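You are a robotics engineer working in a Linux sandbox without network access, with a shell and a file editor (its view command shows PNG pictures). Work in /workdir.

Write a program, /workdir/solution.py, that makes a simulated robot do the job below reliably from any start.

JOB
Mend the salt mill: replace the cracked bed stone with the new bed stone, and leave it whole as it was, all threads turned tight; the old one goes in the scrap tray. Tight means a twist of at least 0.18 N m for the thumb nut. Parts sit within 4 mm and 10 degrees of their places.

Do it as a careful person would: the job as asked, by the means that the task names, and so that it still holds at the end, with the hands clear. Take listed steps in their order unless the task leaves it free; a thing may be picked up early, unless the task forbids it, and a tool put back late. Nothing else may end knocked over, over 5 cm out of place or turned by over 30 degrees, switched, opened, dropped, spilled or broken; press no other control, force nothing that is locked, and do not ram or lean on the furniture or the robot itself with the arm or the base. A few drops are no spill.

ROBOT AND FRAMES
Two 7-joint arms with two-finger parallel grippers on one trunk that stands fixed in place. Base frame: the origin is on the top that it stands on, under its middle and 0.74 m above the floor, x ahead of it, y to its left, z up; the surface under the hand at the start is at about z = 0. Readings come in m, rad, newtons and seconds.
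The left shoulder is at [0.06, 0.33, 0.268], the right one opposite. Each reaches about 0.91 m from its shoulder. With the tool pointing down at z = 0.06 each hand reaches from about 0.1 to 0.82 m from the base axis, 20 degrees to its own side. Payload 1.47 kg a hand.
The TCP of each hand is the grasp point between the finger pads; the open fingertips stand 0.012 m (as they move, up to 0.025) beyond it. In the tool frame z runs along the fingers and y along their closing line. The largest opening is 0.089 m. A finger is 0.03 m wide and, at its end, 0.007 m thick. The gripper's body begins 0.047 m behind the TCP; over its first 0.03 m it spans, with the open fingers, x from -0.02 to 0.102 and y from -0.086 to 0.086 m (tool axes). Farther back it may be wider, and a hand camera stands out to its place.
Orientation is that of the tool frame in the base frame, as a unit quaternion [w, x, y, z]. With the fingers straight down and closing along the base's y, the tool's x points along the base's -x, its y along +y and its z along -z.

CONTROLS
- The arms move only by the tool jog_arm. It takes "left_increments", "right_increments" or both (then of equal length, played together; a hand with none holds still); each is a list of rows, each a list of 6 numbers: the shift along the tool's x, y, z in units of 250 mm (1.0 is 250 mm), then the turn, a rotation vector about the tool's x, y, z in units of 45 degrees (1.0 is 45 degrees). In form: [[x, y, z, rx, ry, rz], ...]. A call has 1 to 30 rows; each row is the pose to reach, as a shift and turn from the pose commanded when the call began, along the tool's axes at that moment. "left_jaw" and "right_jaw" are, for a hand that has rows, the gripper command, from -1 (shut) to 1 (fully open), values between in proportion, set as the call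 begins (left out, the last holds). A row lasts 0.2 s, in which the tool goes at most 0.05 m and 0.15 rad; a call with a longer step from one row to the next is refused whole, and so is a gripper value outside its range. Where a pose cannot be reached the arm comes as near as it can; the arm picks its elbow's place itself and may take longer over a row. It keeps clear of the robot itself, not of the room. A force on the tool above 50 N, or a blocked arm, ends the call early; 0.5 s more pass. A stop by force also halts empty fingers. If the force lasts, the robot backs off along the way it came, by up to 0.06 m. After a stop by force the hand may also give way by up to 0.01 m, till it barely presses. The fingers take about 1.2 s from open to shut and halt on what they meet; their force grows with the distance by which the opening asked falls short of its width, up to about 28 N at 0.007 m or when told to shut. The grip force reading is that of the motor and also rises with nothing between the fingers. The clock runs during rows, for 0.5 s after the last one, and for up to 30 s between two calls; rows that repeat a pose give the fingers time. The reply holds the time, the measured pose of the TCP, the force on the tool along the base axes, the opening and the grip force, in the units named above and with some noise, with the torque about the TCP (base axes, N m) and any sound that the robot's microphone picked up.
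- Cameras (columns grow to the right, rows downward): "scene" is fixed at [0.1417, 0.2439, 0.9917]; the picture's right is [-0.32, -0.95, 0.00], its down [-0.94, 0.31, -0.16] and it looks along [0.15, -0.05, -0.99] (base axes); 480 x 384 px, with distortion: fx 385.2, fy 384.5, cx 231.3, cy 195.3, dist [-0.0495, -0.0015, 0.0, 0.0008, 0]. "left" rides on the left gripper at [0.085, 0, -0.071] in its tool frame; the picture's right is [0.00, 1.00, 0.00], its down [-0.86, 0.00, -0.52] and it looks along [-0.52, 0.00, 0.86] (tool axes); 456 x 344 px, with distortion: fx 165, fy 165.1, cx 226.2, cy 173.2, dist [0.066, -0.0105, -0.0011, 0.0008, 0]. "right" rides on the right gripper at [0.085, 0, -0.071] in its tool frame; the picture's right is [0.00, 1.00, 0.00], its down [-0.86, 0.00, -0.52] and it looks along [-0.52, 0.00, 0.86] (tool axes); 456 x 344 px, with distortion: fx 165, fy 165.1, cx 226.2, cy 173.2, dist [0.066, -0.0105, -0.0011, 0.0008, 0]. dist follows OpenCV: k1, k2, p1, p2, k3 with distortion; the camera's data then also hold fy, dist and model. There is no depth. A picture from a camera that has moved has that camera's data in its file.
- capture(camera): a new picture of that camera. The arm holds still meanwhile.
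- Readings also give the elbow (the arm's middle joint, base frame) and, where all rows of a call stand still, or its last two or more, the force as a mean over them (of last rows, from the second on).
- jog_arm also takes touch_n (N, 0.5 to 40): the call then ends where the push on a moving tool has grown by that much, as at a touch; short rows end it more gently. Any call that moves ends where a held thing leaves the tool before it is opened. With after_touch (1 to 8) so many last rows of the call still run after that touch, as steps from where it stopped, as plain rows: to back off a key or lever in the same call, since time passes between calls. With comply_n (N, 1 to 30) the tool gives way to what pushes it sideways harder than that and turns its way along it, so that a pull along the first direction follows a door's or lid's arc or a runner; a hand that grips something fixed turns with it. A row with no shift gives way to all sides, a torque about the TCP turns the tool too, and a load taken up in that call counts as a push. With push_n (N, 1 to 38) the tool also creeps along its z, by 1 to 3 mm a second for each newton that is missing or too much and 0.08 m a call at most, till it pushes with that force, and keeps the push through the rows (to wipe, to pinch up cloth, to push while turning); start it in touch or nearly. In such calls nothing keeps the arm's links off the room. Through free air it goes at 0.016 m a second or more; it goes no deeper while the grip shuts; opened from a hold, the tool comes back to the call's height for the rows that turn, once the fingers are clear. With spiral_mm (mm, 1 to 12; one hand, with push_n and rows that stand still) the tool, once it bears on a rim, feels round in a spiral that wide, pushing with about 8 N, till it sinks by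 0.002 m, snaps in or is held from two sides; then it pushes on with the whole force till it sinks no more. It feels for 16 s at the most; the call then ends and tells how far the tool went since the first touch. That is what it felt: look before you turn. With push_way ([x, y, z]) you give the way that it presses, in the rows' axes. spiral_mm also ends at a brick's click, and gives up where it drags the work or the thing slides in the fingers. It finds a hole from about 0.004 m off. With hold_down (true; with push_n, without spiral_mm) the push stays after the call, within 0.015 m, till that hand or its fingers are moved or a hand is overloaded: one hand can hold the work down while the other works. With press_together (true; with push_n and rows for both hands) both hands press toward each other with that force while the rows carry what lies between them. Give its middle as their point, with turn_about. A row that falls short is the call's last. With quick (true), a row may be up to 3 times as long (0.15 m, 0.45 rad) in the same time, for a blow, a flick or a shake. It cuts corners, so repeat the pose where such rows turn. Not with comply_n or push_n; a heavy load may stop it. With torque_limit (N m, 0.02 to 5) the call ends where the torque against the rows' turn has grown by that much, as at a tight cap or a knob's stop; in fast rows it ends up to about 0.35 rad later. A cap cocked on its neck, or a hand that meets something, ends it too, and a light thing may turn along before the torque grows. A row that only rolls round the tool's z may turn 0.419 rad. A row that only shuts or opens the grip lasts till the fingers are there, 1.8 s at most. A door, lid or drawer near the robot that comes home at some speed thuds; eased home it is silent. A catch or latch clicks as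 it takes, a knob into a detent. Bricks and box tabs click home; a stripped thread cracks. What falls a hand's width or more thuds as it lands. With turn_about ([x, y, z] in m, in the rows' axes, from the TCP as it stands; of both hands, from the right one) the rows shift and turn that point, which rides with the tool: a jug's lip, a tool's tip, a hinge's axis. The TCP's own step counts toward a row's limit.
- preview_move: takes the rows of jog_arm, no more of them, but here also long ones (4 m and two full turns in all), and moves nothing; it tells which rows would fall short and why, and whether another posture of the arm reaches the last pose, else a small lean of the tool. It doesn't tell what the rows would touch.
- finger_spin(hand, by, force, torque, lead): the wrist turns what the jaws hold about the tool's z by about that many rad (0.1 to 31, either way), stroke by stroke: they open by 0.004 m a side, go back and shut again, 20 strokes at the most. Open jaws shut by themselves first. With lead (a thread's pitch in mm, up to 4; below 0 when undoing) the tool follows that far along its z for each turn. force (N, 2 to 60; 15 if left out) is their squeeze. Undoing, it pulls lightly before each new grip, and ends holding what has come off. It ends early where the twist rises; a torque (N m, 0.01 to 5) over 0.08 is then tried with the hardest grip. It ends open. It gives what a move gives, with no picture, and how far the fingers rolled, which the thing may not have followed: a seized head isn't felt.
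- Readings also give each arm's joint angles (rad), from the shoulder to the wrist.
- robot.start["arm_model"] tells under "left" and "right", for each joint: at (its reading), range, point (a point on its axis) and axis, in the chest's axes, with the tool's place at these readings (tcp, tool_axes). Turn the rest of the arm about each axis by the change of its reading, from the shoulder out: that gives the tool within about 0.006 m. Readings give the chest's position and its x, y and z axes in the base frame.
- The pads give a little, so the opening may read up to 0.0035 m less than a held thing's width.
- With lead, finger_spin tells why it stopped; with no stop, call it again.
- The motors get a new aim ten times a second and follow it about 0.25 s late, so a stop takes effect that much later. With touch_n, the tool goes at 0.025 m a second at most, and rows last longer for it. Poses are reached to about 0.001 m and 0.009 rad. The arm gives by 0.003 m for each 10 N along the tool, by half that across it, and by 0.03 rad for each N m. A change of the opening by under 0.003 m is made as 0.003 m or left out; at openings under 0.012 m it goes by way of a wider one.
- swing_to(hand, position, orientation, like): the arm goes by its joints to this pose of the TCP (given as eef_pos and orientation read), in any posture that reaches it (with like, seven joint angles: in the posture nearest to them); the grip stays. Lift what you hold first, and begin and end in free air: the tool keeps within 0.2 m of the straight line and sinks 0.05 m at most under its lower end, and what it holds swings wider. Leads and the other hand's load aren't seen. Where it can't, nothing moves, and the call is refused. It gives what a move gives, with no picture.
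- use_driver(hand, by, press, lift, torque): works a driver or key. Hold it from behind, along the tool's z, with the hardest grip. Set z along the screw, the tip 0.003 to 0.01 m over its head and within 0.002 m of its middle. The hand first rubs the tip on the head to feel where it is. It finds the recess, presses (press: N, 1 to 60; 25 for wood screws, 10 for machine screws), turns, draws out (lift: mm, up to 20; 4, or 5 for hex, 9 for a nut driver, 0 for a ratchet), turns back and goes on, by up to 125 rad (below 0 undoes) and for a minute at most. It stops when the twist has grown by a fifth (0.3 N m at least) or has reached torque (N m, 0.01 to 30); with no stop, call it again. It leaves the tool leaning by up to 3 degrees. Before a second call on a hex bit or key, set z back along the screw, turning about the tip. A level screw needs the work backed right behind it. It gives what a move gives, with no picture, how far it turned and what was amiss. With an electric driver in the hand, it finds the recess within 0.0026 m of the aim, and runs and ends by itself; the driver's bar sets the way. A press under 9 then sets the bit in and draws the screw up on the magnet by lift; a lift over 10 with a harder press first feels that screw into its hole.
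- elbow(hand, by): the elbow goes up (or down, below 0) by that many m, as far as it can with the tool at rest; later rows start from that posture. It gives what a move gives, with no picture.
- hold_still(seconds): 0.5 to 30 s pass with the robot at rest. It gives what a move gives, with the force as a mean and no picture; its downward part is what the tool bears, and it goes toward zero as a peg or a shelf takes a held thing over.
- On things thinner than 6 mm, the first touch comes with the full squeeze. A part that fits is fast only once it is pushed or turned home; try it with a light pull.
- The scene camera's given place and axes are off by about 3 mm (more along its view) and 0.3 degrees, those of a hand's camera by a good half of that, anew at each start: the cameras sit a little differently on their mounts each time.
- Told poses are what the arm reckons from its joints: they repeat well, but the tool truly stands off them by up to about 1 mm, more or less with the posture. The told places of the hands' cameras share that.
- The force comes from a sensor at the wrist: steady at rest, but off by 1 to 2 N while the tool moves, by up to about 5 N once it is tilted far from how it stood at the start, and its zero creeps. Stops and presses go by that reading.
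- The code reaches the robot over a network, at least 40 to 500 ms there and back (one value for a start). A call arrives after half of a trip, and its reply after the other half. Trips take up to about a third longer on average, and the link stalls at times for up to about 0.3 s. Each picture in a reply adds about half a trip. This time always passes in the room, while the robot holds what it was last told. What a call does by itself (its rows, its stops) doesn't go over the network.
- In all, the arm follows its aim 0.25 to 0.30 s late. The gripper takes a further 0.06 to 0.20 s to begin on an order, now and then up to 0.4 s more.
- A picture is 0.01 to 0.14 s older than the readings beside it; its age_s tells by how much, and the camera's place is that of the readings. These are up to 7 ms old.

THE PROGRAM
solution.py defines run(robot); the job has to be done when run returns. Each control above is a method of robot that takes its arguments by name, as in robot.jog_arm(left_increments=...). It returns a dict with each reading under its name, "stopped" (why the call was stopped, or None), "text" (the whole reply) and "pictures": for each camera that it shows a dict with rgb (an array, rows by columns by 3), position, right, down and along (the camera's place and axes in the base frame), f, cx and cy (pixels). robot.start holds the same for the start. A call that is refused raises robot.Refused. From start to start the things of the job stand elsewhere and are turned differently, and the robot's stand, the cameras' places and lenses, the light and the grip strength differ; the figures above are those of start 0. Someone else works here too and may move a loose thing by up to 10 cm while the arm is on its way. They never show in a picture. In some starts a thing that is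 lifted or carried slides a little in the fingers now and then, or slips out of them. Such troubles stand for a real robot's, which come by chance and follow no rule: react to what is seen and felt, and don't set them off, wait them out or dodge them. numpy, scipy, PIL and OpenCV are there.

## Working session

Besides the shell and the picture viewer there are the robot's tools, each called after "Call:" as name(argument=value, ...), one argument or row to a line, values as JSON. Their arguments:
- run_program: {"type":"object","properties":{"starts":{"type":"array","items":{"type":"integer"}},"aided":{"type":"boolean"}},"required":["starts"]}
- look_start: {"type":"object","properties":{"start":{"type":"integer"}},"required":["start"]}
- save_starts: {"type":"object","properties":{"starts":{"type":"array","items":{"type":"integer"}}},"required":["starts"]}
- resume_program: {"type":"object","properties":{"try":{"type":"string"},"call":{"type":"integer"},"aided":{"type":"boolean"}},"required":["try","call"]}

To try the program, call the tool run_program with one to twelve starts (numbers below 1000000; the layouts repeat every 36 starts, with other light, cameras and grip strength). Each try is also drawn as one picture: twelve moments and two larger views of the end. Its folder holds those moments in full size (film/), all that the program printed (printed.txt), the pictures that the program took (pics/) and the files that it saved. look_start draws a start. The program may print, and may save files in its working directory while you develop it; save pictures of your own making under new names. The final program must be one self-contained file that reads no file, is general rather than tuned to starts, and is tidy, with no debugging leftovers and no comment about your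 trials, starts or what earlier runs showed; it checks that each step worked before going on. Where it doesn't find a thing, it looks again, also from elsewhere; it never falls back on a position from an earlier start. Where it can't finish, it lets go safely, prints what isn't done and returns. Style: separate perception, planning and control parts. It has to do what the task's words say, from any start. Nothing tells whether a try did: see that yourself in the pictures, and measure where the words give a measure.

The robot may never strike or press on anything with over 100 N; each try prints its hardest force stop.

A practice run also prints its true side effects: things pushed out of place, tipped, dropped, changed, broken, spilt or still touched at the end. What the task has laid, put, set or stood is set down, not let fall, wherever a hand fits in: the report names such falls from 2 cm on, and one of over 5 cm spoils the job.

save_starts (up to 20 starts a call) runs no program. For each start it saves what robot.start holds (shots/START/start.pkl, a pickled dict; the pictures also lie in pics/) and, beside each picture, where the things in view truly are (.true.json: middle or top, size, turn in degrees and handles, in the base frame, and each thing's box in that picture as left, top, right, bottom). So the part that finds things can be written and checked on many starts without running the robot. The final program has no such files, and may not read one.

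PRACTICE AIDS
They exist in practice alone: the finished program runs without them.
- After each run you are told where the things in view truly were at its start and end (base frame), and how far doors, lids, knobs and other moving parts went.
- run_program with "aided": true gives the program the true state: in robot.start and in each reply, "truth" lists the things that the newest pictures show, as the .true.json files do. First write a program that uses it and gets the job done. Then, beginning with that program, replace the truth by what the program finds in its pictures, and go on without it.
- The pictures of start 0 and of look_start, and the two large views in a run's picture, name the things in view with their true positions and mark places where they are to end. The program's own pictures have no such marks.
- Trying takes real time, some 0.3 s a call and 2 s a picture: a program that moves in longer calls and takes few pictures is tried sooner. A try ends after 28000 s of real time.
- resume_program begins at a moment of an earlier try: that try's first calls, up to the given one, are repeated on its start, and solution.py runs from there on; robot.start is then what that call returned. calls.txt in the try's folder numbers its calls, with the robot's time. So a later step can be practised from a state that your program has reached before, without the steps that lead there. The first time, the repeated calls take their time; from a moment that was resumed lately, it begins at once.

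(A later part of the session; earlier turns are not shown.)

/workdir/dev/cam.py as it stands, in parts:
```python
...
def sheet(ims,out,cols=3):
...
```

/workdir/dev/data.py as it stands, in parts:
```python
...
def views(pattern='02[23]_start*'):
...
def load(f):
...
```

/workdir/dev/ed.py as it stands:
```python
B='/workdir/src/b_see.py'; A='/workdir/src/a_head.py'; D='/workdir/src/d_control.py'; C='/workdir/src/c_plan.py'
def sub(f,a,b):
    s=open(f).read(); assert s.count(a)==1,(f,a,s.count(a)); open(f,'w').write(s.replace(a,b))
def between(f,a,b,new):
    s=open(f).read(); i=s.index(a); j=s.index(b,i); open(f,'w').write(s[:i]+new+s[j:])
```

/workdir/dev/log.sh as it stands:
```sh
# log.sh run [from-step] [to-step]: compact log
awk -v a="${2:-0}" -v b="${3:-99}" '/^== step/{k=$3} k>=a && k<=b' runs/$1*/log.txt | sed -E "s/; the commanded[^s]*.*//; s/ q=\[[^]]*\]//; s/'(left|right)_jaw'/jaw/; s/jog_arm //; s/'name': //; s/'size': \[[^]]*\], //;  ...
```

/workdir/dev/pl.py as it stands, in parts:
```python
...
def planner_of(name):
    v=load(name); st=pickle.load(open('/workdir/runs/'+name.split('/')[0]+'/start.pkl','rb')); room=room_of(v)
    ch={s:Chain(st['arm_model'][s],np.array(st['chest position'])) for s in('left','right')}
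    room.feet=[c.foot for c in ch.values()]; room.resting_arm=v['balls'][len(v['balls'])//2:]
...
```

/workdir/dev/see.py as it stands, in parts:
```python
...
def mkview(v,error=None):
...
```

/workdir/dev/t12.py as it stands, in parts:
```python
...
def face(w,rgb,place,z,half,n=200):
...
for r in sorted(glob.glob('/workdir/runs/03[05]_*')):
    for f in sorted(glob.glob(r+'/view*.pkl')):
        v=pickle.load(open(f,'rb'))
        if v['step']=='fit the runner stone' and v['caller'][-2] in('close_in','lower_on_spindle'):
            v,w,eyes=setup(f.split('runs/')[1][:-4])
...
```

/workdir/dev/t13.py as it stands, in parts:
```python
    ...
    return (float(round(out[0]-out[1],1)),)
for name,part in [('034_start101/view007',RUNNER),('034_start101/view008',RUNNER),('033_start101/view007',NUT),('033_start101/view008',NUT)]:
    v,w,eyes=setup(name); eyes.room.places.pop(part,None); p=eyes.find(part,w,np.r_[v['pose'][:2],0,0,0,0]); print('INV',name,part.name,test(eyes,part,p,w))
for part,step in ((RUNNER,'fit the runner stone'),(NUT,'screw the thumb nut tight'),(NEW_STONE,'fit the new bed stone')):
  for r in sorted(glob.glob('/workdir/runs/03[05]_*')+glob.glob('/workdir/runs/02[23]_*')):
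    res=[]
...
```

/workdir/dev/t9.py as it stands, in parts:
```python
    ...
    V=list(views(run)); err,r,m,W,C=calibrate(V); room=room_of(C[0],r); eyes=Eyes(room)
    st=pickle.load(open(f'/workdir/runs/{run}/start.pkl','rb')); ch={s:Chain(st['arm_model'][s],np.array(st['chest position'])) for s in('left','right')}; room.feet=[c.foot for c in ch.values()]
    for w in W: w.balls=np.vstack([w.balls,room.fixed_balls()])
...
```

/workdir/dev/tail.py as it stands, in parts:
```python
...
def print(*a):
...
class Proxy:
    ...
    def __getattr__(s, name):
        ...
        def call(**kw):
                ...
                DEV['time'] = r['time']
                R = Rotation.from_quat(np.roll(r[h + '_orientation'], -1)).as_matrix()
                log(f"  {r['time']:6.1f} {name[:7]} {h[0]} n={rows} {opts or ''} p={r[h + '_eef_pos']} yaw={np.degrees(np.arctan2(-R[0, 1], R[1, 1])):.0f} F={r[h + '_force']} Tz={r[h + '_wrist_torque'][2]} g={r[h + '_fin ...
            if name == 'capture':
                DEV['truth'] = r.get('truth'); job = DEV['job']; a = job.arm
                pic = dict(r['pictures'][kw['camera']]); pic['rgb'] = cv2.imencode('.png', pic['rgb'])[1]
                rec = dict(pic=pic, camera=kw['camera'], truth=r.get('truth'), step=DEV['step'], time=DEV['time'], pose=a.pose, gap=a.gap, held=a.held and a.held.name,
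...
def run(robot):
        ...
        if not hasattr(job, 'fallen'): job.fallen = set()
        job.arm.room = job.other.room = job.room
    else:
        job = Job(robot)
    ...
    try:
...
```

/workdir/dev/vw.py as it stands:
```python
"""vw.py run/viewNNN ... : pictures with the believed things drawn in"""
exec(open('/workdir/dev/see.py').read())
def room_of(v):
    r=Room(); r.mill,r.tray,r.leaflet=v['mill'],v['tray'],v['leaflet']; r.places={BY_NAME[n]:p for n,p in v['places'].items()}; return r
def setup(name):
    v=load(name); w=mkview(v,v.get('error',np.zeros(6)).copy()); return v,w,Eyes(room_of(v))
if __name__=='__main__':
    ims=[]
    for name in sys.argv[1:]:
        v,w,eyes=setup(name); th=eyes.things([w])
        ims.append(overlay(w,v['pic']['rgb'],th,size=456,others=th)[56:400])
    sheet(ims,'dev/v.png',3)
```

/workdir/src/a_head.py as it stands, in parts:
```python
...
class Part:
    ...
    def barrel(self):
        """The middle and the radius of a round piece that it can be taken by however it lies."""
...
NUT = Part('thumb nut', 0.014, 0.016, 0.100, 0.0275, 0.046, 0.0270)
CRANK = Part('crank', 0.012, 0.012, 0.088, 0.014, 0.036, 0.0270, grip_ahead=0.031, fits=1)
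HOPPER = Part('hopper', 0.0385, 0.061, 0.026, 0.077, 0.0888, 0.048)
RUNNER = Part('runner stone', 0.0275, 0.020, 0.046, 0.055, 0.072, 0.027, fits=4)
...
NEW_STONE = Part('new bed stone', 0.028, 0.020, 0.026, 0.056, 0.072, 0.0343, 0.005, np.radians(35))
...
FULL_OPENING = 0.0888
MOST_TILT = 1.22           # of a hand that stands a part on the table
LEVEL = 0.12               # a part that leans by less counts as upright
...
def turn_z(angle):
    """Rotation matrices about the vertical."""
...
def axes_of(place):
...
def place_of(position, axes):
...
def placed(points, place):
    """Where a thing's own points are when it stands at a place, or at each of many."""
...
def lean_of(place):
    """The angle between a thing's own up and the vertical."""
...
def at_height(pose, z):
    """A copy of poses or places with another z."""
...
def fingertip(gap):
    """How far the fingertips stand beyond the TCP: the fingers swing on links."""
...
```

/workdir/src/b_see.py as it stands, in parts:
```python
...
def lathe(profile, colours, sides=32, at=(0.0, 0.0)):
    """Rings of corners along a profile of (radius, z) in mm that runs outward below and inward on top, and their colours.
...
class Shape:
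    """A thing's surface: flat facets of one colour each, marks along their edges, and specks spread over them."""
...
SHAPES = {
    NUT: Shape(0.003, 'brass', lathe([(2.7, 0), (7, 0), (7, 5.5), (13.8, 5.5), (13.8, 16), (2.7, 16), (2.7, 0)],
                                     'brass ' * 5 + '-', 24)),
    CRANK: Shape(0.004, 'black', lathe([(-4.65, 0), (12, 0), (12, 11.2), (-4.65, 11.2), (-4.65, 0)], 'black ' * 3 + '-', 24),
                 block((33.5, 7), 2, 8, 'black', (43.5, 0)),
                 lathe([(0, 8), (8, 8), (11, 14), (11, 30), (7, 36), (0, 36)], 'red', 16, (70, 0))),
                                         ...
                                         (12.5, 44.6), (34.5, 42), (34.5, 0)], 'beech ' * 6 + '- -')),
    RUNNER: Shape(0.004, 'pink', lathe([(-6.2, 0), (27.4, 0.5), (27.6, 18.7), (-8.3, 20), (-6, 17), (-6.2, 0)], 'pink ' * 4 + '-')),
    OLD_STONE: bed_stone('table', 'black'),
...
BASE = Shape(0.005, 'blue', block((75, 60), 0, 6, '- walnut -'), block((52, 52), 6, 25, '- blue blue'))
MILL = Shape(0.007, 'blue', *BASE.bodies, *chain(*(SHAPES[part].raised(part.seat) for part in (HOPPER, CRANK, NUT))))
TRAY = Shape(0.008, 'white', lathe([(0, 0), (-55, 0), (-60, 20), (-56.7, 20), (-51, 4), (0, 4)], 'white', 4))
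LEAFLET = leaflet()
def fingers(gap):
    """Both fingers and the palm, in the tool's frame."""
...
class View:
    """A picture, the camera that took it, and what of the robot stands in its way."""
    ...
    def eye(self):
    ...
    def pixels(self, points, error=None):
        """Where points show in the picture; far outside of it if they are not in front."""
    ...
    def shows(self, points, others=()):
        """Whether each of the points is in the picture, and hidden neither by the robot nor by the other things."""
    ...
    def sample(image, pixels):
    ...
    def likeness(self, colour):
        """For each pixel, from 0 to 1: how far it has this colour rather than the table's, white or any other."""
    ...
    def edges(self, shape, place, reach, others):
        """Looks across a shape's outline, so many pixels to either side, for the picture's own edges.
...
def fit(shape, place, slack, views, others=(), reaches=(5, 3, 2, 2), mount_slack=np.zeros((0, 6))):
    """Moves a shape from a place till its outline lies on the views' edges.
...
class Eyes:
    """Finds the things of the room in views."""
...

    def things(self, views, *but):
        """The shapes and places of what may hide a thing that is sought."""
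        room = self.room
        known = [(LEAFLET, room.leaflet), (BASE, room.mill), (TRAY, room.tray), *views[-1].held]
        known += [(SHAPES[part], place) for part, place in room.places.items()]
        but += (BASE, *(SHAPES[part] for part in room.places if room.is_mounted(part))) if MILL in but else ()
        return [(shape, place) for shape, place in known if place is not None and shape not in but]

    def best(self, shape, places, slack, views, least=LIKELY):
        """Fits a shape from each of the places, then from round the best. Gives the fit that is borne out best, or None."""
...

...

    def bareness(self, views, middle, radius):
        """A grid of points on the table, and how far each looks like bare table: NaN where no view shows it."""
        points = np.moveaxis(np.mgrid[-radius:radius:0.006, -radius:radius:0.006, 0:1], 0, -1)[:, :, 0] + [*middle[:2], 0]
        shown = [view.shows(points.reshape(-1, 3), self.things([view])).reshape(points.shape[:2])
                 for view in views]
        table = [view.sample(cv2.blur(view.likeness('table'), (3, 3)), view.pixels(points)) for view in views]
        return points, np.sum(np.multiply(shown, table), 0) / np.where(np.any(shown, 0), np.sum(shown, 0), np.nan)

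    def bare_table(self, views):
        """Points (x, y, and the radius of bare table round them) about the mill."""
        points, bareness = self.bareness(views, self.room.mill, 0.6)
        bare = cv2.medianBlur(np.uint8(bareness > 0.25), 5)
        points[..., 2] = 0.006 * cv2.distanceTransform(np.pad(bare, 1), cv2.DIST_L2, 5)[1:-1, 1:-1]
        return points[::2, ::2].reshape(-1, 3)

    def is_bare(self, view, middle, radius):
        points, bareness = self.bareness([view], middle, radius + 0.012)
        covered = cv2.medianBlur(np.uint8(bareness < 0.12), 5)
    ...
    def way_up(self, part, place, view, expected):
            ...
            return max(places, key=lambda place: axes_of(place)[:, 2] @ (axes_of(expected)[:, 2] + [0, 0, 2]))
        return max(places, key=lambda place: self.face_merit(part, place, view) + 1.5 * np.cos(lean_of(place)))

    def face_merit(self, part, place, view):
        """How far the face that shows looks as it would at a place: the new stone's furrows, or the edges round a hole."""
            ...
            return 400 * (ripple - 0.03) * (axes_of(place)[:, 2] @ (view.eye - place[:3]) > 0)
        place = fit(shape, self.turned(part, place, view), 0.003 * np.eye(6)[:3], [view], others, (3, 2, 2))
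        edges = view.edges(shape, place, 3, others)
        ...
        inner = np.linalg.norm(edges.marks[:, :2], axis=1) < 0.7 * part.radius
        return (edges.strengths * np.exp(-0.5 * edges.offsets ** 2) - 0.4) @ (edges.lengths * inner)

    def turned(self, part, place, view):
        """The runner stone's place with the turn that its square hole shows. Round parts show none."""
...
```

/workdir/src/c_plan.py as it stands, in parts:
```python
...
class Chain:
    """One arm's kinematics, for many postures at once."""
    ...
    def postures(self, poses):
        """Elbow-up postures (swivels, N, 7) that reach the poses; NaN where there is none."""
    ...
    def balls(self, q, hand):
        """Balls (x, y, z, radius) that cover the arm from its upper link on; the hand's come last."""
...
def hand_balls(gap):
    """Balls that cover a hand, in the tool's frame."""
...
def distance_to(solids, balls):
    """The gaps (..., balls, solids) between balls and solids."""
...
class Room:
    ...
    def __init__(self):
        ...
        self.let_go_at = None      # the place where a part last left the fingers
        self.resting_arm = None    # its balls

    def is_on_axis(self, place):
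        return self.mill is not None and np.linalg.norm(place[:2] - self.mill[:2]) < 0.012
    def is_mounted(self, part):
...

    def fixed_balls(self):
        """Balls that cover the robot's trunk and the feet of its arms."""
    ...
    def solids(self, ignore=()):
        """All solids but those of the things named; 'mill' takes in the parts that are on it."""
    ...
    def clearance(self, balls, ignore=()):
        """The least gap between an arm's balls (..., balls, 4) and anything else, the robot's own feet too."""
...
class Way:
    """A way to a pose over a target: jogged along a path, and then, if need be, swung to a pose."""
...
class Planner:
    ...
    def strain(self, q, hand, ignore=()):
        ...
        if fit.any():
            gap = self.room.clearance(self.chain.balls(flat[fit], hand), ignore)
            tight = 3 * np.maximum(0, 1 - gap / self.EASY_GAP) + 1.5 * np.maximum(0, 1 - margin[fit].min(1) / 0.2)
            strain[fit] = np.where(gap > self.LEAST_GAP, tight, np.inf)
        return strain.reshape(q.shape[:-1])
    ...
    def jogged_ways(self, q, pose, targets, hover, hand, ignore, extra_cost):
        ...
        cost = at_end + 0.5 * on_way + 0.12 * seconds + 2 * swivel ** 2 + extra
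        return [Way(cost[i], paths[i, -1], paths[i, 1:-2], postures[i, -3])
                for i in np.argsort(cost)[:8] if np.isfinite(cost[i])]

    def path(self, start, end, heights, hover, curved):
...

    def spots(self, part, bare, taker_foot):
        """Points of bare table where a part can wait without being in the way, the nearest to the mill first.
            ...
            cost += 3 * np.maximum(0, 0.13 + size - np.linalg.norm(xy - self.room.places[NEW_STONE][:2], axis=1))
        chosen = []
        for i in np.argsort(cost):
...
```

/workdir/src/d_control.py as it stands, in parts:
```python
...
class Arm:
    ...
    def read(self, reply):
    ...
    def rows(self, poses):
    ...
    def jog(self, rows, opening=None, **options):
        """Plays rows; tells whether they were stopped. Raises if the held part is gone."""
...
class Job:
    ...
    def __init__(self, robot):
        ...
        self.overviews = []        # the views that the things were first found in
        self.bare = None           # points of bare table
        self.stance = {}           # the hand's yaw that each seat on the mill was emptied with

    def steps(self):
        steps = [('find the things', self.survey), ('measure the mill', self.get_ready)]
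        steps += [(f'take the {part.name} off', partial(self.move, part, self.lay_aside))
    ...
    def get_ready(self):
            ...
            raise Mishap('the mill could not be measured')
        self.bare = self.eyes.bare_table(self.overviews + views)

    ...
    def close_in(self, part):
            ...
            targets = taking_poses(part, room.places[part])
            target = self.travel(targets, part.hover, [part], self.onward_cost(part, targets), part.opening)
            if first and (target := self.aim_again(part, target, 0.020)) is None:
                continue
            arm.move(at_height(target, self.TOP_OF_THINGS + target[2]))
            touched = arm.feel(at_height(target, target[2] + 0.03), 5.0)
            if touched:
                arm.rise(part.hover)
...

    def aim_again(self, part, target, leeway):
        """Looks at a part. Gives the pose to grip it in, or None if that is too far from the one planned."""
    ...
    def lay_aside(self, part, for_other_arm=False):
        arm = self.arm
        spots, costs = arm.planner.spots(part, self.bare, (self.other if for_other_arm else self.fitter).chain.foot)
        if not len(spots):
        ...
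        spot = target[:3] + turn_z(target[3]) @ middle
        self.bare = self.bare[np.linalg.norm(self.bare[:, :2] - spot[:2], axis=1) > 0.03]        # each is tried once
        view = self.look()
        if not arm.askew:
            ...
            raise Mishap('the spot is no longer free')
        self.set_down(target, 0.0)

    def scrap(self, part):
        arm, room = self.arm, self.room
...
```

```bash
cd /workdir; bash dev/log.sh 037_start5 8 8 | head -75 | cut -c1-170
```

```text
== step 8 fit the runner stone at 394.4 s, real 345 s, cpu 50 s, calls 202
   400.9 l n=19 {jaw: 0.62} p=[0.4822, 0.5128, 0.1663] yaw=-164 F=[0.7, -0.7, 0.1] Tz=-0.02 g=0.0719
        view 24
      find runner stone -> [483.7, 513.3, 0.0, -28.4, 0.0, 0.0] ev 0.76 0.3s
   403.6 l n=2  p=[0.4842, 0.5132, 0.0982] yaw=-164 F=[0.6, -0.5, 0.6] Tz=-0.01 g=0.0719
   406.4 l n=9 {'touch_n': 5.0} p=[0.4841, 0.5131, 0.0563] yaw=-164 F=[0.6, -0.7, 0.4] Tz=-0.01 g=0.0719
        view 25
      find runner stone -> [483.4, 513.2, 0.0, -32.8, 0.0, 0.0] ev 0.77 0.3s
   408.5 l n=1  p=[0.4842, 0.5131, 0.0566] yaw=-164 F=[0.8, -0.6, 0.5] Tz=-0.01 g=0.0719
   410.8 l n=6 {'touch_n': 5.0} p=[0.4832, 0.513, 0.0308] yaw=-164 F=[0.8, -0.7, 0.9] Tz=-0.01 g=0.0719 row 6 (left hand): TOUCH
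Mishap: the fingers met something on their way to the runner stone.
   414.6 l n=14  p=[0.4829, 0.513, 0.1669] yaw=-164 F=[0.3, -0.7, 0.3] Tz=-0.02 g=0.0719
   416.7 l n=2 {jaw: 0.62} p=[0.483, 0.5131, 0.1669] yaw=-153 F=[0.7, -0.5, 0.7] Tz=-0.02 g=0.0719
        view 26
      find runner stone -> [483.2, 513.1, 0.0, -30.5, 0.0, 0.0] ev 0.76 0.3s
   419.3 l n=2  p=[0.4836, 0.5135, 0.0969] yaw=-153 F=[0.5, -0.1, 0.7] Tz=-0.02 g=0.0719
   421.8 l n=8 {'touch_n': 5.0} p=[0.4833, 0.5131, 0.0566] yaw=-153 F=[0.3, -1.0, 1.0] Tz=-0.01 g=0.0719
        view 27
      find runner stone -> [483.1, 512.8, 0.0, -31.3, 0.0, 0.0] ev 0.76 0.3s
   423.8 l n=1  p=[0.4832, 0.5128, 0.0568] yaw=-152 F=[0.4, -0.6, 0.5] Tz=-0.02 g=0.0719
   426.2 l n=6 {'touch_n': 5.0} p=[0.4832, 0.513, 0.0306] yaw=-153 F=[0.4, -0.1, 2.5] Tz=0.02 g=0.0719 row 6 (left hand): TOUCH
Mishap: the fingers met something on their way to the runner stone.
   429.9 l n=14  p=[0.4831, 0.5129, 0.1668] yaw=-153 F=[0.7, -0.3, 0.5] Tz=-0.02 g=0.0719
   431.9 l n=1 {jaw: 0.62} p=[0.483, 0.5129, 0.1665] yaw=-151 F=[0.4, -0.2, 0.7] Tz=-0.02 g=0.0719
        view 28
      find runner stone -> [483.5, 513.2, 0.0, -26.5, 0.0, 0.0] ev 0.77 0.3s
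   434.4 l n=2  p=[0.4834, 0.5132, 0.0967] yaw=-151 F=[0.3, -0.6, 0.4] Tz=-0.01 g=0.0719
   437.0 l n=8 {'touch_n': 5.0} p=[0.4837, 0.512, 0.0567] yaw=-151 F=[0.7, -0.6, 0.6] Tz=-0.01 g=0.0719
        view 29
      find runner stone -> [483.1, 513.0, 0.0, -30.6, 0.0, 0.0] ev 0.78 0.3s
   439.0 l n=1  p=[0.4827, 0.5135, 0.0568] yaw=-151 F=[0.5, -0.5, 0.6] Tz=-0.01 g=0.0719
   441.1 l n=6 {'touch_n': 5.0} p=[0.483, 0.5128, 0.0274] yaw=-151 F=[-1.5, -0.5, 1.3] Tz=0.07 g=0.0719
   443.2 l n=1 {jaw: -1.0} p=[0.4831, 0.513, 0.0273] yaw=-151 F=[0.1, -1.0, 0.9] Tz=0.02 g=0.0554
   445.1 l n=5  p=[0.4825, 0.5128, 0.1668] yaw=-152 F=[0.5, -0.3, -0.8] Tz=-0.02 g=0.0554
   448.1 l n=7  p=[0.3578, 0.2827, 0.1673] yaw=156 F=[0.2, -0.6, -0.6] Tz=-0.02 g=0.0554
DROP runner stone [358. 283. 140.]
   449.4 l n=2 {jaw: 0.52} p=[0.321, 0.2768, 0.1676] yaw=157 F=[0.4, -0.8, 0.4] Tz=-0.02 g=0.0673
   451.6 l n=1 {jaw: -1.0} p=[0.321, 0.2767, 0.1673] yaw=157 F=[0.5, -0.7, 0.6] Tz=-0.02 g=0.0
   453.7 l n=1 {jaw: 0.62} p=[0.321, 0.2767, 0.1673] yaw=157 F=[0.5, -0.7, 0.5] Tz=-0.01 g=0.0723
Mishap: the runner stone left the fingers.
   455.2 l n=1 {jaw: 1.0} p=[0.321, 0.2767, 0.1673] yaw=157 F=[0.5, -0.7, 0.6] Tz=-0.02 g=0.0884
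        view 30
      find_fallen runner stone -> None ev 0.00 0.2s
      find_fallen runner stone -> [337.3, 477.7, 0.0, -37.9, 0.0, -0.0] ev 0.76 2.9s
   464.0 l n=18 {jaw: 0.62} p=[0.3371, 0.4776, 0.1666] yaw=-98 F=[0.2, -0.9, -0.5] Tz=-0.02 g=0.0723
        view 31
      find_fallen runner stone -> [337.2, 476.9, 20.0, 40.2, 0.0, 180.0] ev 0.82 1.9s
   468.2 l n=2  p=[0.338, 0.4831, 0.0981] yaw=-98 F=[0.4, -0.7, 0.5] Tz=-0.01 g=0.0723
   470.9 l n=9 {'touch_n': 5.0} p=[0.3383, 0.4837, 0.0574] yaw=-98 F=[0.4, -0.5, 0.9] Tz=-0.02 g=0.0723
        view 32
      find_fallen runner stone -> None ev 0.35 3.0s
   476.1 l n=3  p=[0.3381, 0.4837, 0.167] yaw=-98 F=[0.3, -0.9, 0.5] Tz=-0.01 g=0.0723
        view 33
      find_fallen runner stone -> [337.4, 477.1, 20.0, -48.4, 0.0, 180.0] ev 0.82 3.1s
   485.7 l n=21 {jaw: 0.62} p=[0.3398, 0.4668, 0.1676] yaw=101 F=[0.2, -0.4, 0.8] Tz=-0.01 g=0.0723
   487.3 l n=2  p=[0.3391, 0.4672, 0.0963] yaw=101 F=[0.3, -0.5, 0.5] Tz=-0.01 g=0.0723
   490.1 l n=9 {'touch_n': 5.0} p=[0.3401, 0.468, 0.0568] yaw=101 F=[0.4, -0.6, 1.0] Tz=-0.01 g=0.0723
        view 34
      find_fallen runner stone -> [336.9, 478.6, 0.0, 46.9, 0.0, -0.0] ev 0.73 3.0s
   495.3 l n=3  p=[0.339, 0.4678, 0.1674] yaw=102 F=[0.5, -0.4, 0.6] Tz=-0.01 g=0.0723
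   501.5 l n=23 {jaw: 0.62} p=[0.3368, 0.4784, 0.1667] yaw=-88 F=[0.5, -0.5, 0.5] Tz=-0.01 g=0.0723
   503.2 l n=2  p=[0.3369, 0.4785, 0.0975] yaw=-88 F=[0.5, -0.5, 0.9] Tz=-0.02 g=0.0723
   505.9 l n=9 {'touch_n': 5.0} p=[0.3372, 0.4787, 0.0572] yaw=-88 F=[0.5, -0.2, 0.7] Tz=0.0 g=0.0723
        view 35
      find_fallen runner stone -> None ev 0.42 2.6s
   510.5 l n=3  p=[0.3366, 0.4784, 0.1671] yaw=-88 F=[0.6, -0.7, 0.9] Tz=-0.01 g=0.0723
        view 36
      find_fallen runner stone -> [337.7, 476.8, 0.0, 41.7, 0.0, -0.0] ev 0.82 1.8s
   514.8 l n=1 {jaw: 0.62} p=[0.3377, 0.4769, 0.1669] yaw=-93 F=[0.4, -0.3, 0.8] Tz=-0.01 g=0.0723
   516.5 l n=2  p=[0.3373, 0.4765, 0.097] yaw=-93 F=[0.1, -1.1, 0.7] Tz=-0.01 g=0.0723
   519.2 l n=9 {'touch_n': 5.0} p=[0.3377, 0.4768, 0.0567] yaw=-93 F=[0.4, -0.6, 0.7] Tz=-0.01 g=0.0723
        view 37
      find_fallen runner stone -> None ev 0.40 3.3s
   524.6 l n=3  p=[0.3376, 0.4762, 0.1668] yaw=-93 F=[0.3, -0.3, 0.8] Tz=-0.01 g=0.0723
        view 38
```

```bash
cd /workdir; export OMP_NUM_THREADS=1 OPENBLAS_NUM_THREADS=1; python3 dev/vw.py 037_start5/view0{24,25,31,32,34,35}; python3 - <<'E'
import pickle
for n in (24,25,31,32,34):
    v=pickle.load(open(f'/workdir/runs/037_start5/view0{n}.pkl','rb')); print(n,[(t['name'],t['centre'],t['yaw'],t['tilt']) for t in v['truth'] if 'runner' in t['name'] or 'crock' in t['name'] or 'hopper' in t['name']])
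E
```

```text
24 [('runner stone', [0.484, 0.513, 0.01], -29.0, 0), ('wooden hopper', [0.34, 0.538, 0.031], -30.0, 0), ('salt crock', [0.62, 0.52, 0.059], -90.0, 0)]
25 [('runner stone', [0.484, 0.513, 0.01], -29.0, 0), ('wooden hopper', [0.34, 0.538, 0.031], -30.0, 0), ('salt crock', [0.62, 0.52, 0.059], -90.0, 0)]
31 []
32 []
34 []
```

View /workdir/dev/v.png

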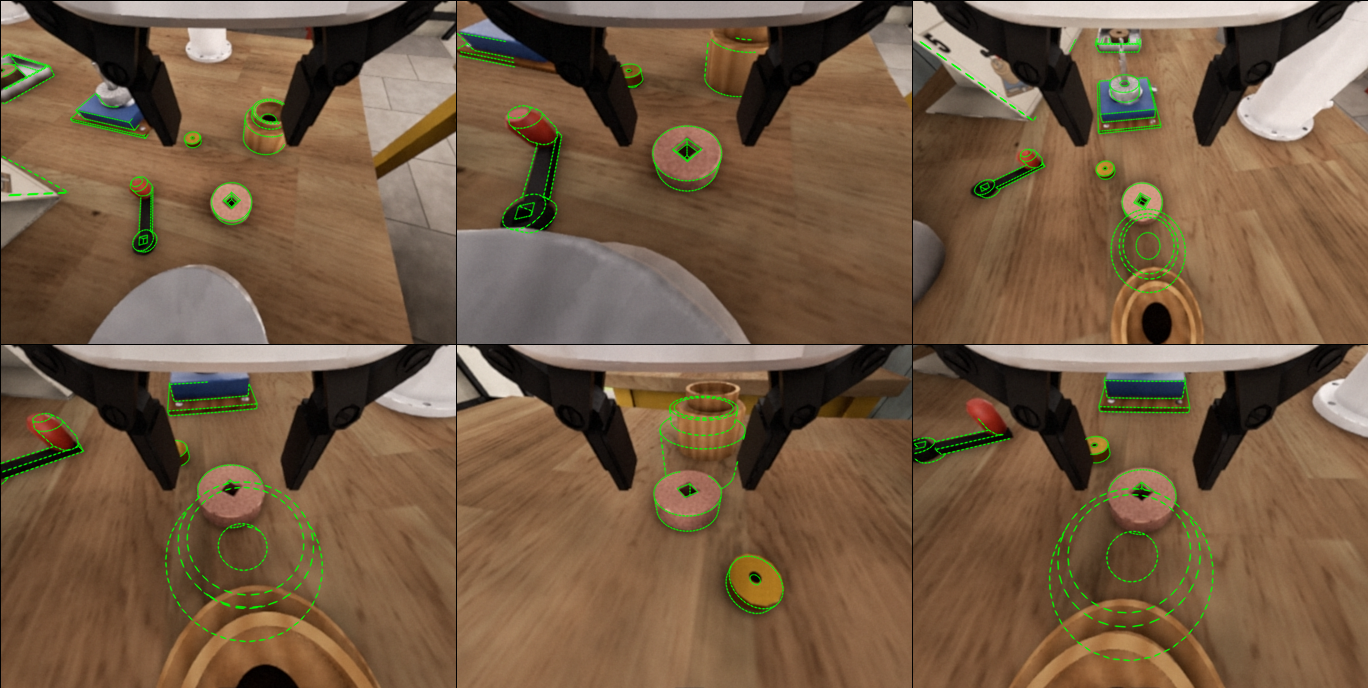

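```bash
cd /workdir; export OMP_NUM_THREADS=1 OPENBLAS_NUM_THREADS=1; cat > /tmp/t.py <<'E'
exec(open('/workdir/dev/t12.py').read().split("ims=[]")[0])
ims=[]
for n in (24,25,31,32,33,34,35,36):
    v,w,eyes=setup(f'037_start5/view0{n}'); eyes.room.places.pop(HOPPER)
    p=eyes.find(RUNNER,w,np.r_[v['pose'][:2],0,0,0,0]); f=place_of(p[:3]+[0,0,0.02],axes_of(p)*[1,-1,-1])
    print(n,p.round(4),round(eyes.face_merit(RUNNER,p,w),1),round(eyes.face_merit(RUNNER,f,w),1))
    ims.append(face(w,v['pic']['rgb'],p,0.02,0.02))
sheet(ims,'dev/v.png',4)
E
python3 /tmp/t.py
```

```text
24 [ 0.484  0.513  0.    -0.494  0.     0.   ] 16.2 9.0
25 [ 0.484  0.513  0.    -0.572  0.     0.   ] 21.7 7.4
31 [ 0.337  0.477  0.    -0.692  0.     0.   ] 4.6 11.8
32 [ 0.337  0.476  0.    -0.677  0.     0.   ] 6.8 13.1
33 [ 0.337  0.477  0.    -0.66   0.     0.   ] 8.9 14.9
34 [ 0.337  0.479  0.    -0.74   0.     0.   ] 8.7 6.5
35 [ 0.337  0.477  0.    -0.71   0.     0.   ] 12.9 9.6
36 [ 0.338  0.477  0.    -0.709  0.     0.   ] 9.0 15.2
```

View /workdir/dev/v.png

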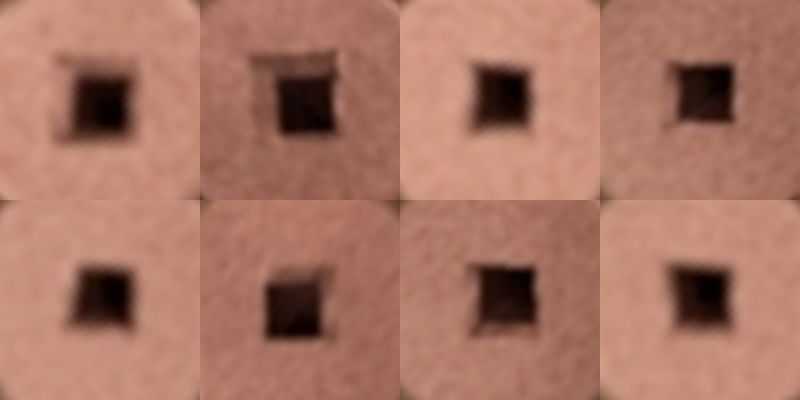

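```bash
cd /workdir; export OMP_NUM_THREADS=1 OPENBLAS_NUM_THREADS=1; cat > dev/t15.py <<'E'
exec(open('/workdir/dev/t12.py').read().split("ims=[]")[0])
S=[]
def add(name,inv,near=None):
    v,w,eyes=setup(name)
    eyes.room.mill,eyes.room.tray,eyes.room.leaflet=[np.r_[x,0,0][:6] for x in (v['mill'],v['tray'],v['leaflet'])]; eyes.room.places={}
    p=eyes.find(RUNNER,w,np.r_[v['pose'][:2],0,0,0,0])
    if p is not None: S.append((inv,v['pose'][2]<0.12,w,eyes,p,v))
for n in (31,32,33,34,35,36,37,38,39,40): add(f'037_start5/view0{n}',1)
for n in (7,8): add(f'034_start101/view00{n}',1)
for r in sorted(glob.glob('/workdir/runs/03[0567]_*')+glob.glob('/workdir/runs/02[23]_*')):
    for f in sorted(glob.glob(r+'/view*.pkl')):
        v=pickle.load(open(f,'rb'))
        if v['step']=='fit the runner stone' and 'close_in' in v['caller'][-4:] and not ('037_start5' in r and f[-7:-4]>'029'): add(f.split('runs/')[1][:-4],0)
def report(fn):
    D=np.array([fn(w,eyes,p) for _,_,w,eyes,p,_ in S]); I=np.array([s[0] for s in S]); N=np.array([s[1] for s in S])
    for n in (1,0): print('   near' if n else '   far ','inv',np.sort(D[(I==1)&(N==n)]).round(1),'up',np.sort(D[(I==0)&(N==n)]).round(1)[:8])
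def diff(w,eyes,p): return eyes.face_merit(RUNNER,p,w)-eyes.face_merit(RUNNER,place_of(p[:3]+[0,0,0.02],axes_of(p)*[1,-1,-1]),w)
if __name__=='__main__':
  for o,d,h in ((6.2,0.1,6.2),(7,1,6),(7,1.5,6),(7.3,1.5,6),(6.6,1,5.8)):
    SHAPES[RUNNER]=Shape(0.004,'pink',lathe([(-o,0),(27.4,0.5),(27.6,18.7),(-8.3,20),(-h,17),(-h,d),(-o,0)],'pink '*4+'- -')); print(o,d,h); report(diff)
E
python3 dev/t15.py
```

```text
6.2 0.1 6.2
   near inv [-14.  -13.4  -0.4   2.5   2.6   9.2] up [ 1.5  8.6 10.8 12.9 17.9 19.2 20.2 21.5]
   far  inv [-10.4  -9.2  -7.8  -6.4  -4.2  -2.3] up [-5.5 -0.9 -0.3  1.8  3.1  3.3  6.5  6.7]
7 1 6
   near inv [-25.9 -25.9 -23.2 -23.  -21.1  -9.5] up [-4.6 -2.4 -1.9  3.9  6.2  6.4  8.1  8.1]
   far  inv [-20.8 -19.1 -18.8 -17.3 -17.2 -16.9] up [-11.3 -10.9  -9.7  -8.5  -7.1  -6.7  -6.2  -5.4]
7 1.5 6
   near inv [-31.4 -24.8 -21.8 -19.2 -17.4 -10.4] up [-7.3 -5.6 -2.8 -1.3 -0.3  4.4  6.8  8.3]
   far  inv [-19.4 -18.5 -18.5 -17.6 -17.1 -15. ] up [-11.1 -10.8 -10.2  -9.4  -8.   -6.8  -6.7  -5.3]
7.3 1.5 6
   near inv [-27.6 -23.9 -20.7 -20.4 -18.7 -14.1] up [-1.3 -0.4  1.1  2.7  4.1  7.2  7.6  8.2]
   far  inv [-15.5 -15.5 -13.9 -13.7 -12.9 -12.3] up [-8.5 -8.1 -7.1 -6.8 -5.9 -4.8 -4.2 -4.1]
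6.6 1 5.8
   near inv [-29.  -28.6 -24.7 -18.9 -18.5 -15.3] up [-9.1 -7.2 -4.  -1.  -0.8 -0.1  2.4  3.6]
   far  inv [-22.6 -22.6 -22.6 -22.2 -21.7 -19.7] up [-15.6 -14.7 -13.9 -12.3 -11.4 -10.9  -9.3  -7.4]
```

```bash
cd /workdir; export OMP_NUM_THREADS=1 OPENBLAS_NUM_THREADS=1; cat > /tmp/t.py <<'E'
exec(open('/workdir/dev/t15.py').read().split("if __name__")[0])
SHAPES[RUNNER]=Shape(0.004,'pink',lathe([(-7.3,0),(27.4,0.5),(27.6,18.7),(-8.3,20),(-6,17),(-6,1.5),(-7.3,0)],'pink '*4+'- -'))
def stats(part,p,w,eyes):
    out=[]
    for q in (p,place_of(p[:3]+[0,0,part.height],axes_of(p)*[1,-1,-1])):
        sh=SHAPES[part]; q=fit(sh,eyes.turned(part,q,w),0.004*np.eye(6)[:3],[w],[],(5,3,2,2)); e=w.edges(sh,q,3,[]); inner=np.linalg.norm(e.marks[:,:2],axis=1)<0.7*part.radius
        out.append([(e.strengths*np.exp(-0.5*e.offsets**2))@(e.lengths*inner),e.lengths@inner])
    return np.array(out)
R=[(s[0],s[1],stats(RUNNER,s[4],s[2],s[3])) for s in S]; N=[]
for name,inv in [('033_start101/view006',1),('033_start101/view007',1),('033_start101/view008',1),('036_start2/view007',1)]+[(f.split('runs/')[1][:-4],0) for f in glob.glob('/workdir/runs/03[05]_*/view*.pkl') if (v:=pickle.load(open(f,'rb')))['step'].startswith('screw') and 'close_in' in v['caller']]:
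    v,w,eyes=setup(name); eyes.room.places.pop(NUT,None); p=eyes.find(NUT,w,np.r_[v['pose'][:2]+(0.15*turn_z(v['pose'][3])[:2,0] if '6' in name[-1] and inv else 0),0,0,0,0]); N.append((inv,v['pose'][2]<0.12,stats(NUT,p,w,eyes)))
for c in (0.1,0.2,0.25,0.3,0.4):
  for nm,X in (('runner',R),('nut',N)):
    D=np.array([(s[0]-s[1])@[1,-c] for _,_,s in X]); I=np.array([x[0] for x in X]); Nn=np.array([x[1] for x in X])
    print(c,nm,*[f"{'near' if n else 'far'}: inv max {D[(I==1)&(Nn==n)].max():.1f} up min {D[(I==0)&(Nn==n)].min():.1f};" for n in (1,0)])
E
python3 /tmp/t.py
```

```text
0.1 runner near: inv max -9.5 up min 2.5; far: inv max -10.1 up min -5.6;
0.1 nut near: inv max -27.9 up min 3.9; far: inv max -10.6 up min 4.8;
0.2 runner near: inv max -11.1 up min 1.5; far: inv max -11.1 up min -6.6;
0.2 nut near: inv max -21.0 up min 11.7; far: inv max -7.8 up min 9.5;
0.25 runner near: inv max -11.9 up min 1.0; far: inv max -11.6 up min -7.0;
0.25 nut near: inv max -17.5 up min 15.6; far: inv max -6.4 up min 11.8;
0.3 runner near: inv max -12.7 up min 0.4; far: inv max -12.0 up min -7.5;
0.3 nut near: inv max -14.0 up min 19.5; far: inv max -5.0 up min 14.1;
0.4 runner near: inv max -14.3 up min -1.1; far: inv max -13.0 up min -8.4;
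0.4 nut near: inv max -7.1 up min 27.3; far: inv max -2.2 up min 18.8;
```

```bash
cd /workdir; export OMP_NUM_THREADS=1 OPENBLAS_NUM_THREADS=1; python3 - <<'E'
exec(open('/workdir/dev/ed.py').read())
# runner model and face test
sub(B,"""    RUNNER: Shape(0.004, 'pink', lathe([(-6.2, 0), (27.4, 0.5), (27.6, 18.7), (-8.3, 20), (-6, 17), (-6.2, 0)], 'pink ' * 4 + '-')),""",
"""    RUNNER: Shape(0.004, 'pink', lathe([(-7.3, 0), (27.4, 0.5), (27.6, 18.7), (-8.3, 20), (-6, 17), (-6, 1.5), (-7.3, 0)],
                                       'pink ' * 4 + '- -')),""")
sub(B,"+ 1.5 * np.cos(lean_of(place)))","+ 2.5 * np.cos(lean_of(place)))")
sub(B,"0.003 * np.eye(6)[:3], [view], others, (3, 2, 2))","0.004 * np.eye(6)[:3], [view], others)")
sub(B,"edges.offsets ** 2) - 0.4) @","edges.offsets ** 2) - 0.2) @")
# loose parts are not trusted to hide anything
between(B,"    def things(","    def best(",'''    def things(self, views, *but):
        """The shapes and places of what may hide a thing that is sought. Loose parts may have moved, and are left out."""
        room = self.room
        known = [(LEAFLET, room.leaflet), (BASE, room.mill), (TRAY, room.tray), *views[-1].held]
        mounted = [(SHAPES[part], place) for part, place in room.places.items() if room.is_mounted(part)]
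        but += (BASE, *dict(mounted)) if MILL in but else ()
        return [(shape, place) for shape, place in known + mounted if place is not None and shape not in but]

''')
between(B,"    def bareness(","    def is_bare(",'''    def bareness(self, views, middle, radius):
        """A grid of points on the table, and how far each looks like bare table: NaN where no view shows it."""
        points = np.moveaxis(np.mgrid[-radius:radius:CELL, -radius:radius:CELL, 0:1], 0, -1)[:, :, 0] + [*middle[:2], 0]
        loose = [(SHAPES[part], place) for part, place in self.room.places.items() if not self.room.is_mounted(part)]
        shown = [view.shows(points.reshape(-1, 3), self.things([view]) + loose).reshape(points.shape[:2]) for view in views]
        table = [view.sample(cv2.blur(view.likeness('table'), (3, 3)), view.pixels(points)) for view in views]
        return points, np.sum(np.multiply(shown, table), 0) / np.where(np.any(shown, 0), np.sum(shown, 0), np.nan)

    def map_table(self, views):
        """Notes for a grid about the mill how far each point lies from all that is neither bare table nor a known thing."""
        points, bareness = self.bareness(views, self.room.mill, 0.7)
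        known = distance_to(self.room.solids(), np.insert(points, 3, 0.0, axis=2)).min(2) < 0.025
        bare = cv2.medianBlur(np.uint8(known | (bareness > 0.25)), 5)
        points[..., 2] = CELL * cv2.distanceTransform(np.pad(bare, 1), cv2.DIST_L2, 5)[1:-1, 1:-1]
        self.room.table = points

''')
sub(A,"MOST_TILT =","CLUTTER_TOP = 0.125        # crocks and other things that are no part of the job stay under this height\nCELL = 0.006               # of maps of the table\nMOST_TILT =")
sub(C,"        self.resting_arm = None    # its balls\n","        self.resting_arm = None    # its balls\n        self.table = None          # a grid of (x, y, distance from clutter and from the table's edge)\n")
sub(C,"    def fixed_balls(self):",'''    def clutter_gap(self, balls):
        """The least gap between those of the balls (..., balls, 4) that hang low and any clutter."""
        if self.table is None:
            return np.inf
        cells = np.clip((balls[..., :2] - self.table[0, 0, :2]) / CELL + 0.5, 0, len(self.table) - 1).astype(int)
        gaps = self.table[cells[..., 0], cells[..., 1], 2] - balls[..., 3]
        return np.where(balls[..., 2] - balls[..., 3] < CLUTTER_TOP, gaps, np.inf).min(-1)

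    def fixed_balls(self):''')
sub(C,"""            gap = self.room.clearance(self.chain.balls(flat[fit], hand), ignore)
            tight = 3 * np.maximum(0, 1 - gap / self.EASY_GAP) + 1.5 * np.maximum(0, 1 - margin[fit].min(1) / 0.2)
""","""            balls = self.chain.balls(flat[fit], hand)
            gap = self.room.clearance(balls, ignore)
            tight = 3 * np.maximum(0, 1 - gap / self.EASY_GAP) + 1.5 * np.maximum(0, 1 - margin[fit].min(1) / 0.2)
            tight += 4 * np.maximum(0, 1 - self.room.clutter_gap(balls[:, -len(hand):]) / 0.02)
""")
sub(C,"""        return [Way(cost[i], paths[i, -1], paths[i, 1:-2], postures[i, -3])
                for i in np.argsort(cost)[:8] if np.isfinite(cost[i])]
""","""        best = {*np.argsort(cost)[:8], *np.argsort(cost + 100 * paths[..., 2].max(1))[:4]}       # and the best low ones
        return [Way(cost[i], paths[i, -1], paths[i, 1:-2], postures[i, -3]) for i in best if np.isfinite(cost[i])]
""")
between(C,"    def spots(","        chosen = []",'''    def spots(self, part, taker_foot, tried):
        """Points of bare table where a part can wait without being in the way, and their costs: less near the mill.

        taker_foot: of the arm that will fetch it. tried: points that are not to be used again.
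        """
        size, points = part.footprint, self.room.table[::2, ::2].reshape(-1, 3)
        points = points[points[:, 2] > size + 0.03]
        for middle, least, most in [(self.chain.foot, 0.25, 0.66), (taker_foot, 0.25, 0.66), *((spot, 0.03, 9) for spot in tried)]:
            reach = np.linalg.norm(points[:, :2] - middle, axis=1)
            points = points[(reach > least) & (reach < most)]
        xy = points[:, :2]
        probes = np.column_stack([xy, np.zeros(len(xy)), np.full(len(xy), size)])
        gap = distance_to(self.room.solids([part]), probes).min(1)
        cost = np.linalg.norm(xy - self.room.mill[:2], axis=1) + 5 * np.maximum(0, 0.075 - gap)
        cost += 3 * np.maximum(0, 0.14 - points[:, 2])
        cost += 3 * np.maximum(0, 0.34 - np.linalg.norm(xy[:, None] - self.room.feet, axis=2).min(1))
        if NEW_STONE in self.room.places and not self.room.is_mounted(NEW_STONE):       # a leaning hand needs room
            cost += 3 * np.maximum(0, 0.13 + size - np.linalg.norm(xy - self.room.places[NEW_STONE][:2], axis=1))
''')
sub(D,"        self.bare = None           # points of bare table\n","        self.tried = []            # spots on the table that were found not to be free\n")
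sub(D,"self.bare = self.eyes.bare_table(self.overviews + views)","self.eyes.map_table(self.overviews + views)")
sub(D,"arm.planner.spots(part, self.bare, (self.other if for_other_arm else self.fitter).chain.foot)","arm.planner.spots(part, (self.other if for_other_arm else self.fitter).chain.foot, self.tried)")
sub(D,"        self.bare = self.bare[np.linalg.norm(self.bare[:, :2] - spot[:2], axis=1) > 0.03]        # each is tried once\n","        self.tried.append(spot[:2])\n")
sub(D,"        self.set_down(target, 0.0)\n","        self.set_down(target, 0.0)\n        self.tried.pop()\n")
sub(D,"# spots on the table that were found not to be free","# spots on the table where a part could not be put down")
# drag
sub(D,"""            target = self.travel(targets, part.hover, [part], self.onward_cost(part, targets), part.opening)
""","""            try:
                target = self.travel(targets, part.hover, [part], self.onward_cost(part, targets), part.opening)
            except OutOfReach:
                self.drag(part)
                continue
""")
sub(D,"    def aim_again(",'''    def drag(self, part):
        """Draws a part away from what keeps the open fingers from it, with the shut fingertips on its top."""
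        arm, room = self.arm, self.room
        place = room.places[part]
        middle = placed(part.barrel[0][None], place)[0]
        shift = arm.planner.way_out(part, middle)
        top = placed(SHAPES[part].corners[:, 0], place)[:, 2].max() + fingertip(0.0)
        targets = np.array([[*middle[:2] + 0.2 * shift, top, yaw, 0.0] for yaw in np.arange(12) * np.pi / 6])
        target = self.travel(targets, part.hover, [part], opening=0.0)
        arm.move(at_height(target, top + self.TOP_OF_THINGS))
        if arm.feel(at_height(target, top - 0.01), 2.0):
            arm.jog(arm.rows(arm.pose + np.outer(np.linspace(0.1, 1, 10), [*shift, 0, 0, 0])), push_n=4.0)
            arm.aim = arm.position, arm.axes
        arm.rise(part.hover)
        arm.release(FULL_OPENING)
        self.fallen.add(part)
        self.locate(part, place)

    def aim_again(''')
sub(C,"    def spots(",'''    def way_out(self, part, middle):
        """A short shift along the table that takes a part clear of other things, and toward the arm's easy reach."""
        shifts = 0.05 * turn_z(np.arange(16) * np.pi / 8)[:, :, 0]
        probes = np.insert((middle * [1, 1, 0] + np.multiply.outer([0.3, 1.0], shifts)), 3, part.radius, axis=2)
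        gaps = distance_to(self.room.solids([part]), probes).min(2).clip(None, 0.06)
        reach = np.abs(np.linalg.norm(probes[1, :, :2] - self.chain.foot, axis=1) - 0.42)
        return shifts[np.argmax([3, 1] @ gaps - 0.5 * reach + np.minimum(self.room.clutter_gap(probes[1, :, None]), 0.1)), :2]

    def spots(''')
sub('/workdir/dev/tail.py',"        job.arm.room = job.other.room = job.room\n","")
E
cat > dev/t16.py <<'E'
"""t16.py run : the table map"""
exec(open('/workdir/dev/pl.py').read())
ims=[]
for run in sys.argv[1:]:
    st=pickle.load(open(f'/workdir/runs/{run}/start.pkl','rb')); V=[]
    for f in sorted(glob.glob(f'/workdir/runs/{run}/view*.pkl')):
        v=load(f.split('runs/')[1][:-4])
        if v['step'] not in('find the things','measure the mill'): break
        V.append(v)
    v,room,pl=planner_of(v['name']); room.places=dict(room_of(V[-1]).places); eyes=Eyes(room); chest=np.array(st['chest position']); balls=[room.fixed_balls()]; hands={}
    for side in ('left','right'):
        balls.append(Chain(st['arm_model'][side],chest).balls(np.array(st[side+'_joint angles'])[None],hand_balls(0.0888))[0]); hands[side]=fingers(0.0888),place_of(st[side+'_eef_pos'],Rotation.from_quat(np.roll(st[side+'_orientation'],-1)).as_matrix())
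    W=[View(p,np.zeros(6),np.vstack(balls),hands.get(c)) for c,p in st['pictures'].items()]+[mkview(dict(x,balls=np.vstack([x['balls'],balls[0]]))) for x in V]
    t0=time.time(); eyes.map_table(W); T=room.table; im=np.repeat(np.uint8(np.clip(T[...,2]/0.15,0,1)*200+30*(T[...,2]>0))[...,None],3,2).copy()
    k=distance_to(room.solids(),np.insert(T*[1,1,0],3,0.0,axis=2)).min(2)<=0; im[k]=(60,90,200)
    px=lambda p: tuple(((np.array(p[:2])-T[0,0,:2])/CELL).round().astype(int)[::-1].tolist())
    for f in room.feet: cv2.circle(im,px(f),9,(255,255,0),1)
    for part in (NUT,CRANK,HOPPER,RUNNER):
        s,c=pl.spots(part,pl.chain.foot,[]); cv2.circle(im,px(s[0]),int(part.footprint/CELL),(255,0,0),1); room.places[part]=np.r_[s[0],0,0,0,0]; print(run,part.name,len(s),s[0],c[0].round(1),end='; ')
    print('%.1fs'%(time.time()-t0)); ims.append(cv2.resize(im[::-1,::-1],(330,330)))
sheet(ims,'dev/v.png',4)
E
python3 dev/t16.py 037_start{2,3,5,6} 036_start1 030_start10{0,1,2,3} 035_start10{4,5}
```

```text
037_start2 thumb nut 30 [0.349 0.514] 1.3; 037_start2 crank 30 [0.253 0.622] 2.3; 037_start2 hopper 30 [0.469 0.514] 2.2; 037_start2 runner stone 30 [0.433 0.658] 2.6; 1.0s
037_start3 thumb nut 30 [0.332 0.091] 1.5; 037_start3 crank 27 [ 0.416 -0.137] 3.4; 037_start3 hopper 27 [ 0.356 -0.005] 3.4; 037_start3 runner stone 30 [0.368 0.187] 2.5; 0.9s
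037_start5 thumb nut 30 [0.396 0.414] 1.4; 037_start5 crank 30 [0.336 0.546] 2.4; 037_start5 hopper 30 [0.504 0.378] 2.2; 037_start5 runner stone 30 [0.36  0.102] 2.4; 1.0s
037_start6 thumb nut 30 [0.396 0.413] 1.4; 037_start6 crank 30 [ 0.264 -0.031] 2.3; 037_start6 hopper 30 [0.384 0.065] 2.3; 037_start6 runner stone 30 [0.348 0.521] 2.2; 0.8s
036_start1 thumb nut 30 [ 0.274 -0.056] 1.4; 036_start1 crank 30 [ 0.358 -0.164] 2.1; 036_start1 hopper 30 [0.322 0.064] 2.2; 036_start1 runner stone 30 [ 0.394 -0.056] 2.4; 1.9s
030_start100 thumb nut 30 [0.31  0.011] 1.5; 030_start100 crank 30 [ 0.514 -0.241] 3.9; 030_start100 hopper 30 [ 0.238 -0.037] 3.0; 030_start100 runner stone 30 [0.286 0.083] 3.0; 0.8s
030_start101 thumb nut 30 [0.331 0.09 ] 1.5; 030_start101 crank 20 [ 0.307 -0.066] 2.7; 030_start101 hopper 19 [ 0.331 -0.174] 4.8; 030_start101 runner stone 27 [0.295 0.018] 3.3; 0.7s
030_start102 thumb nut 30 [0.383 0.465] 1.4; 030_start102 crank 30 [0.515 0.429] 2.0; 030_start102 hopper 30 [0.359 0.117] 1.9; 030_start102 runner stone 30 [0.311 0.561] 2.1; 0.8s
030_start103 thumb nut 30 [ 0.275 -0.056] 1.4; 030_start103 crank 30 [ 0.359 -0.164] 2.1; 030_start103 hopper 30 [ 0.395 -0.008] 2.4; 030_start103 runner stone 30 [0.395 0.136] 3.0; 1.8s
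035_start104 thumb nut 30 [0.344 0.006] 2.1; 035_start104 crank 29 [ 0.404 -0.138] 3.5; 035_start104 hopper 26 [0.356 0.126] 4.1; 035_start104 runner stone 30 [0.368 0.234] 3.1; 0.8s
035_start105 thumb nut 30 [0.348 0.513] 1.3; 035_start105 crank 30 [0.252 0.621] 2.3; 035_start105 hopper 30 [0.444 0.597] 2.3; 035_start105 runner stone 30 [0.432 0.489] 2.6; 0.8s
```

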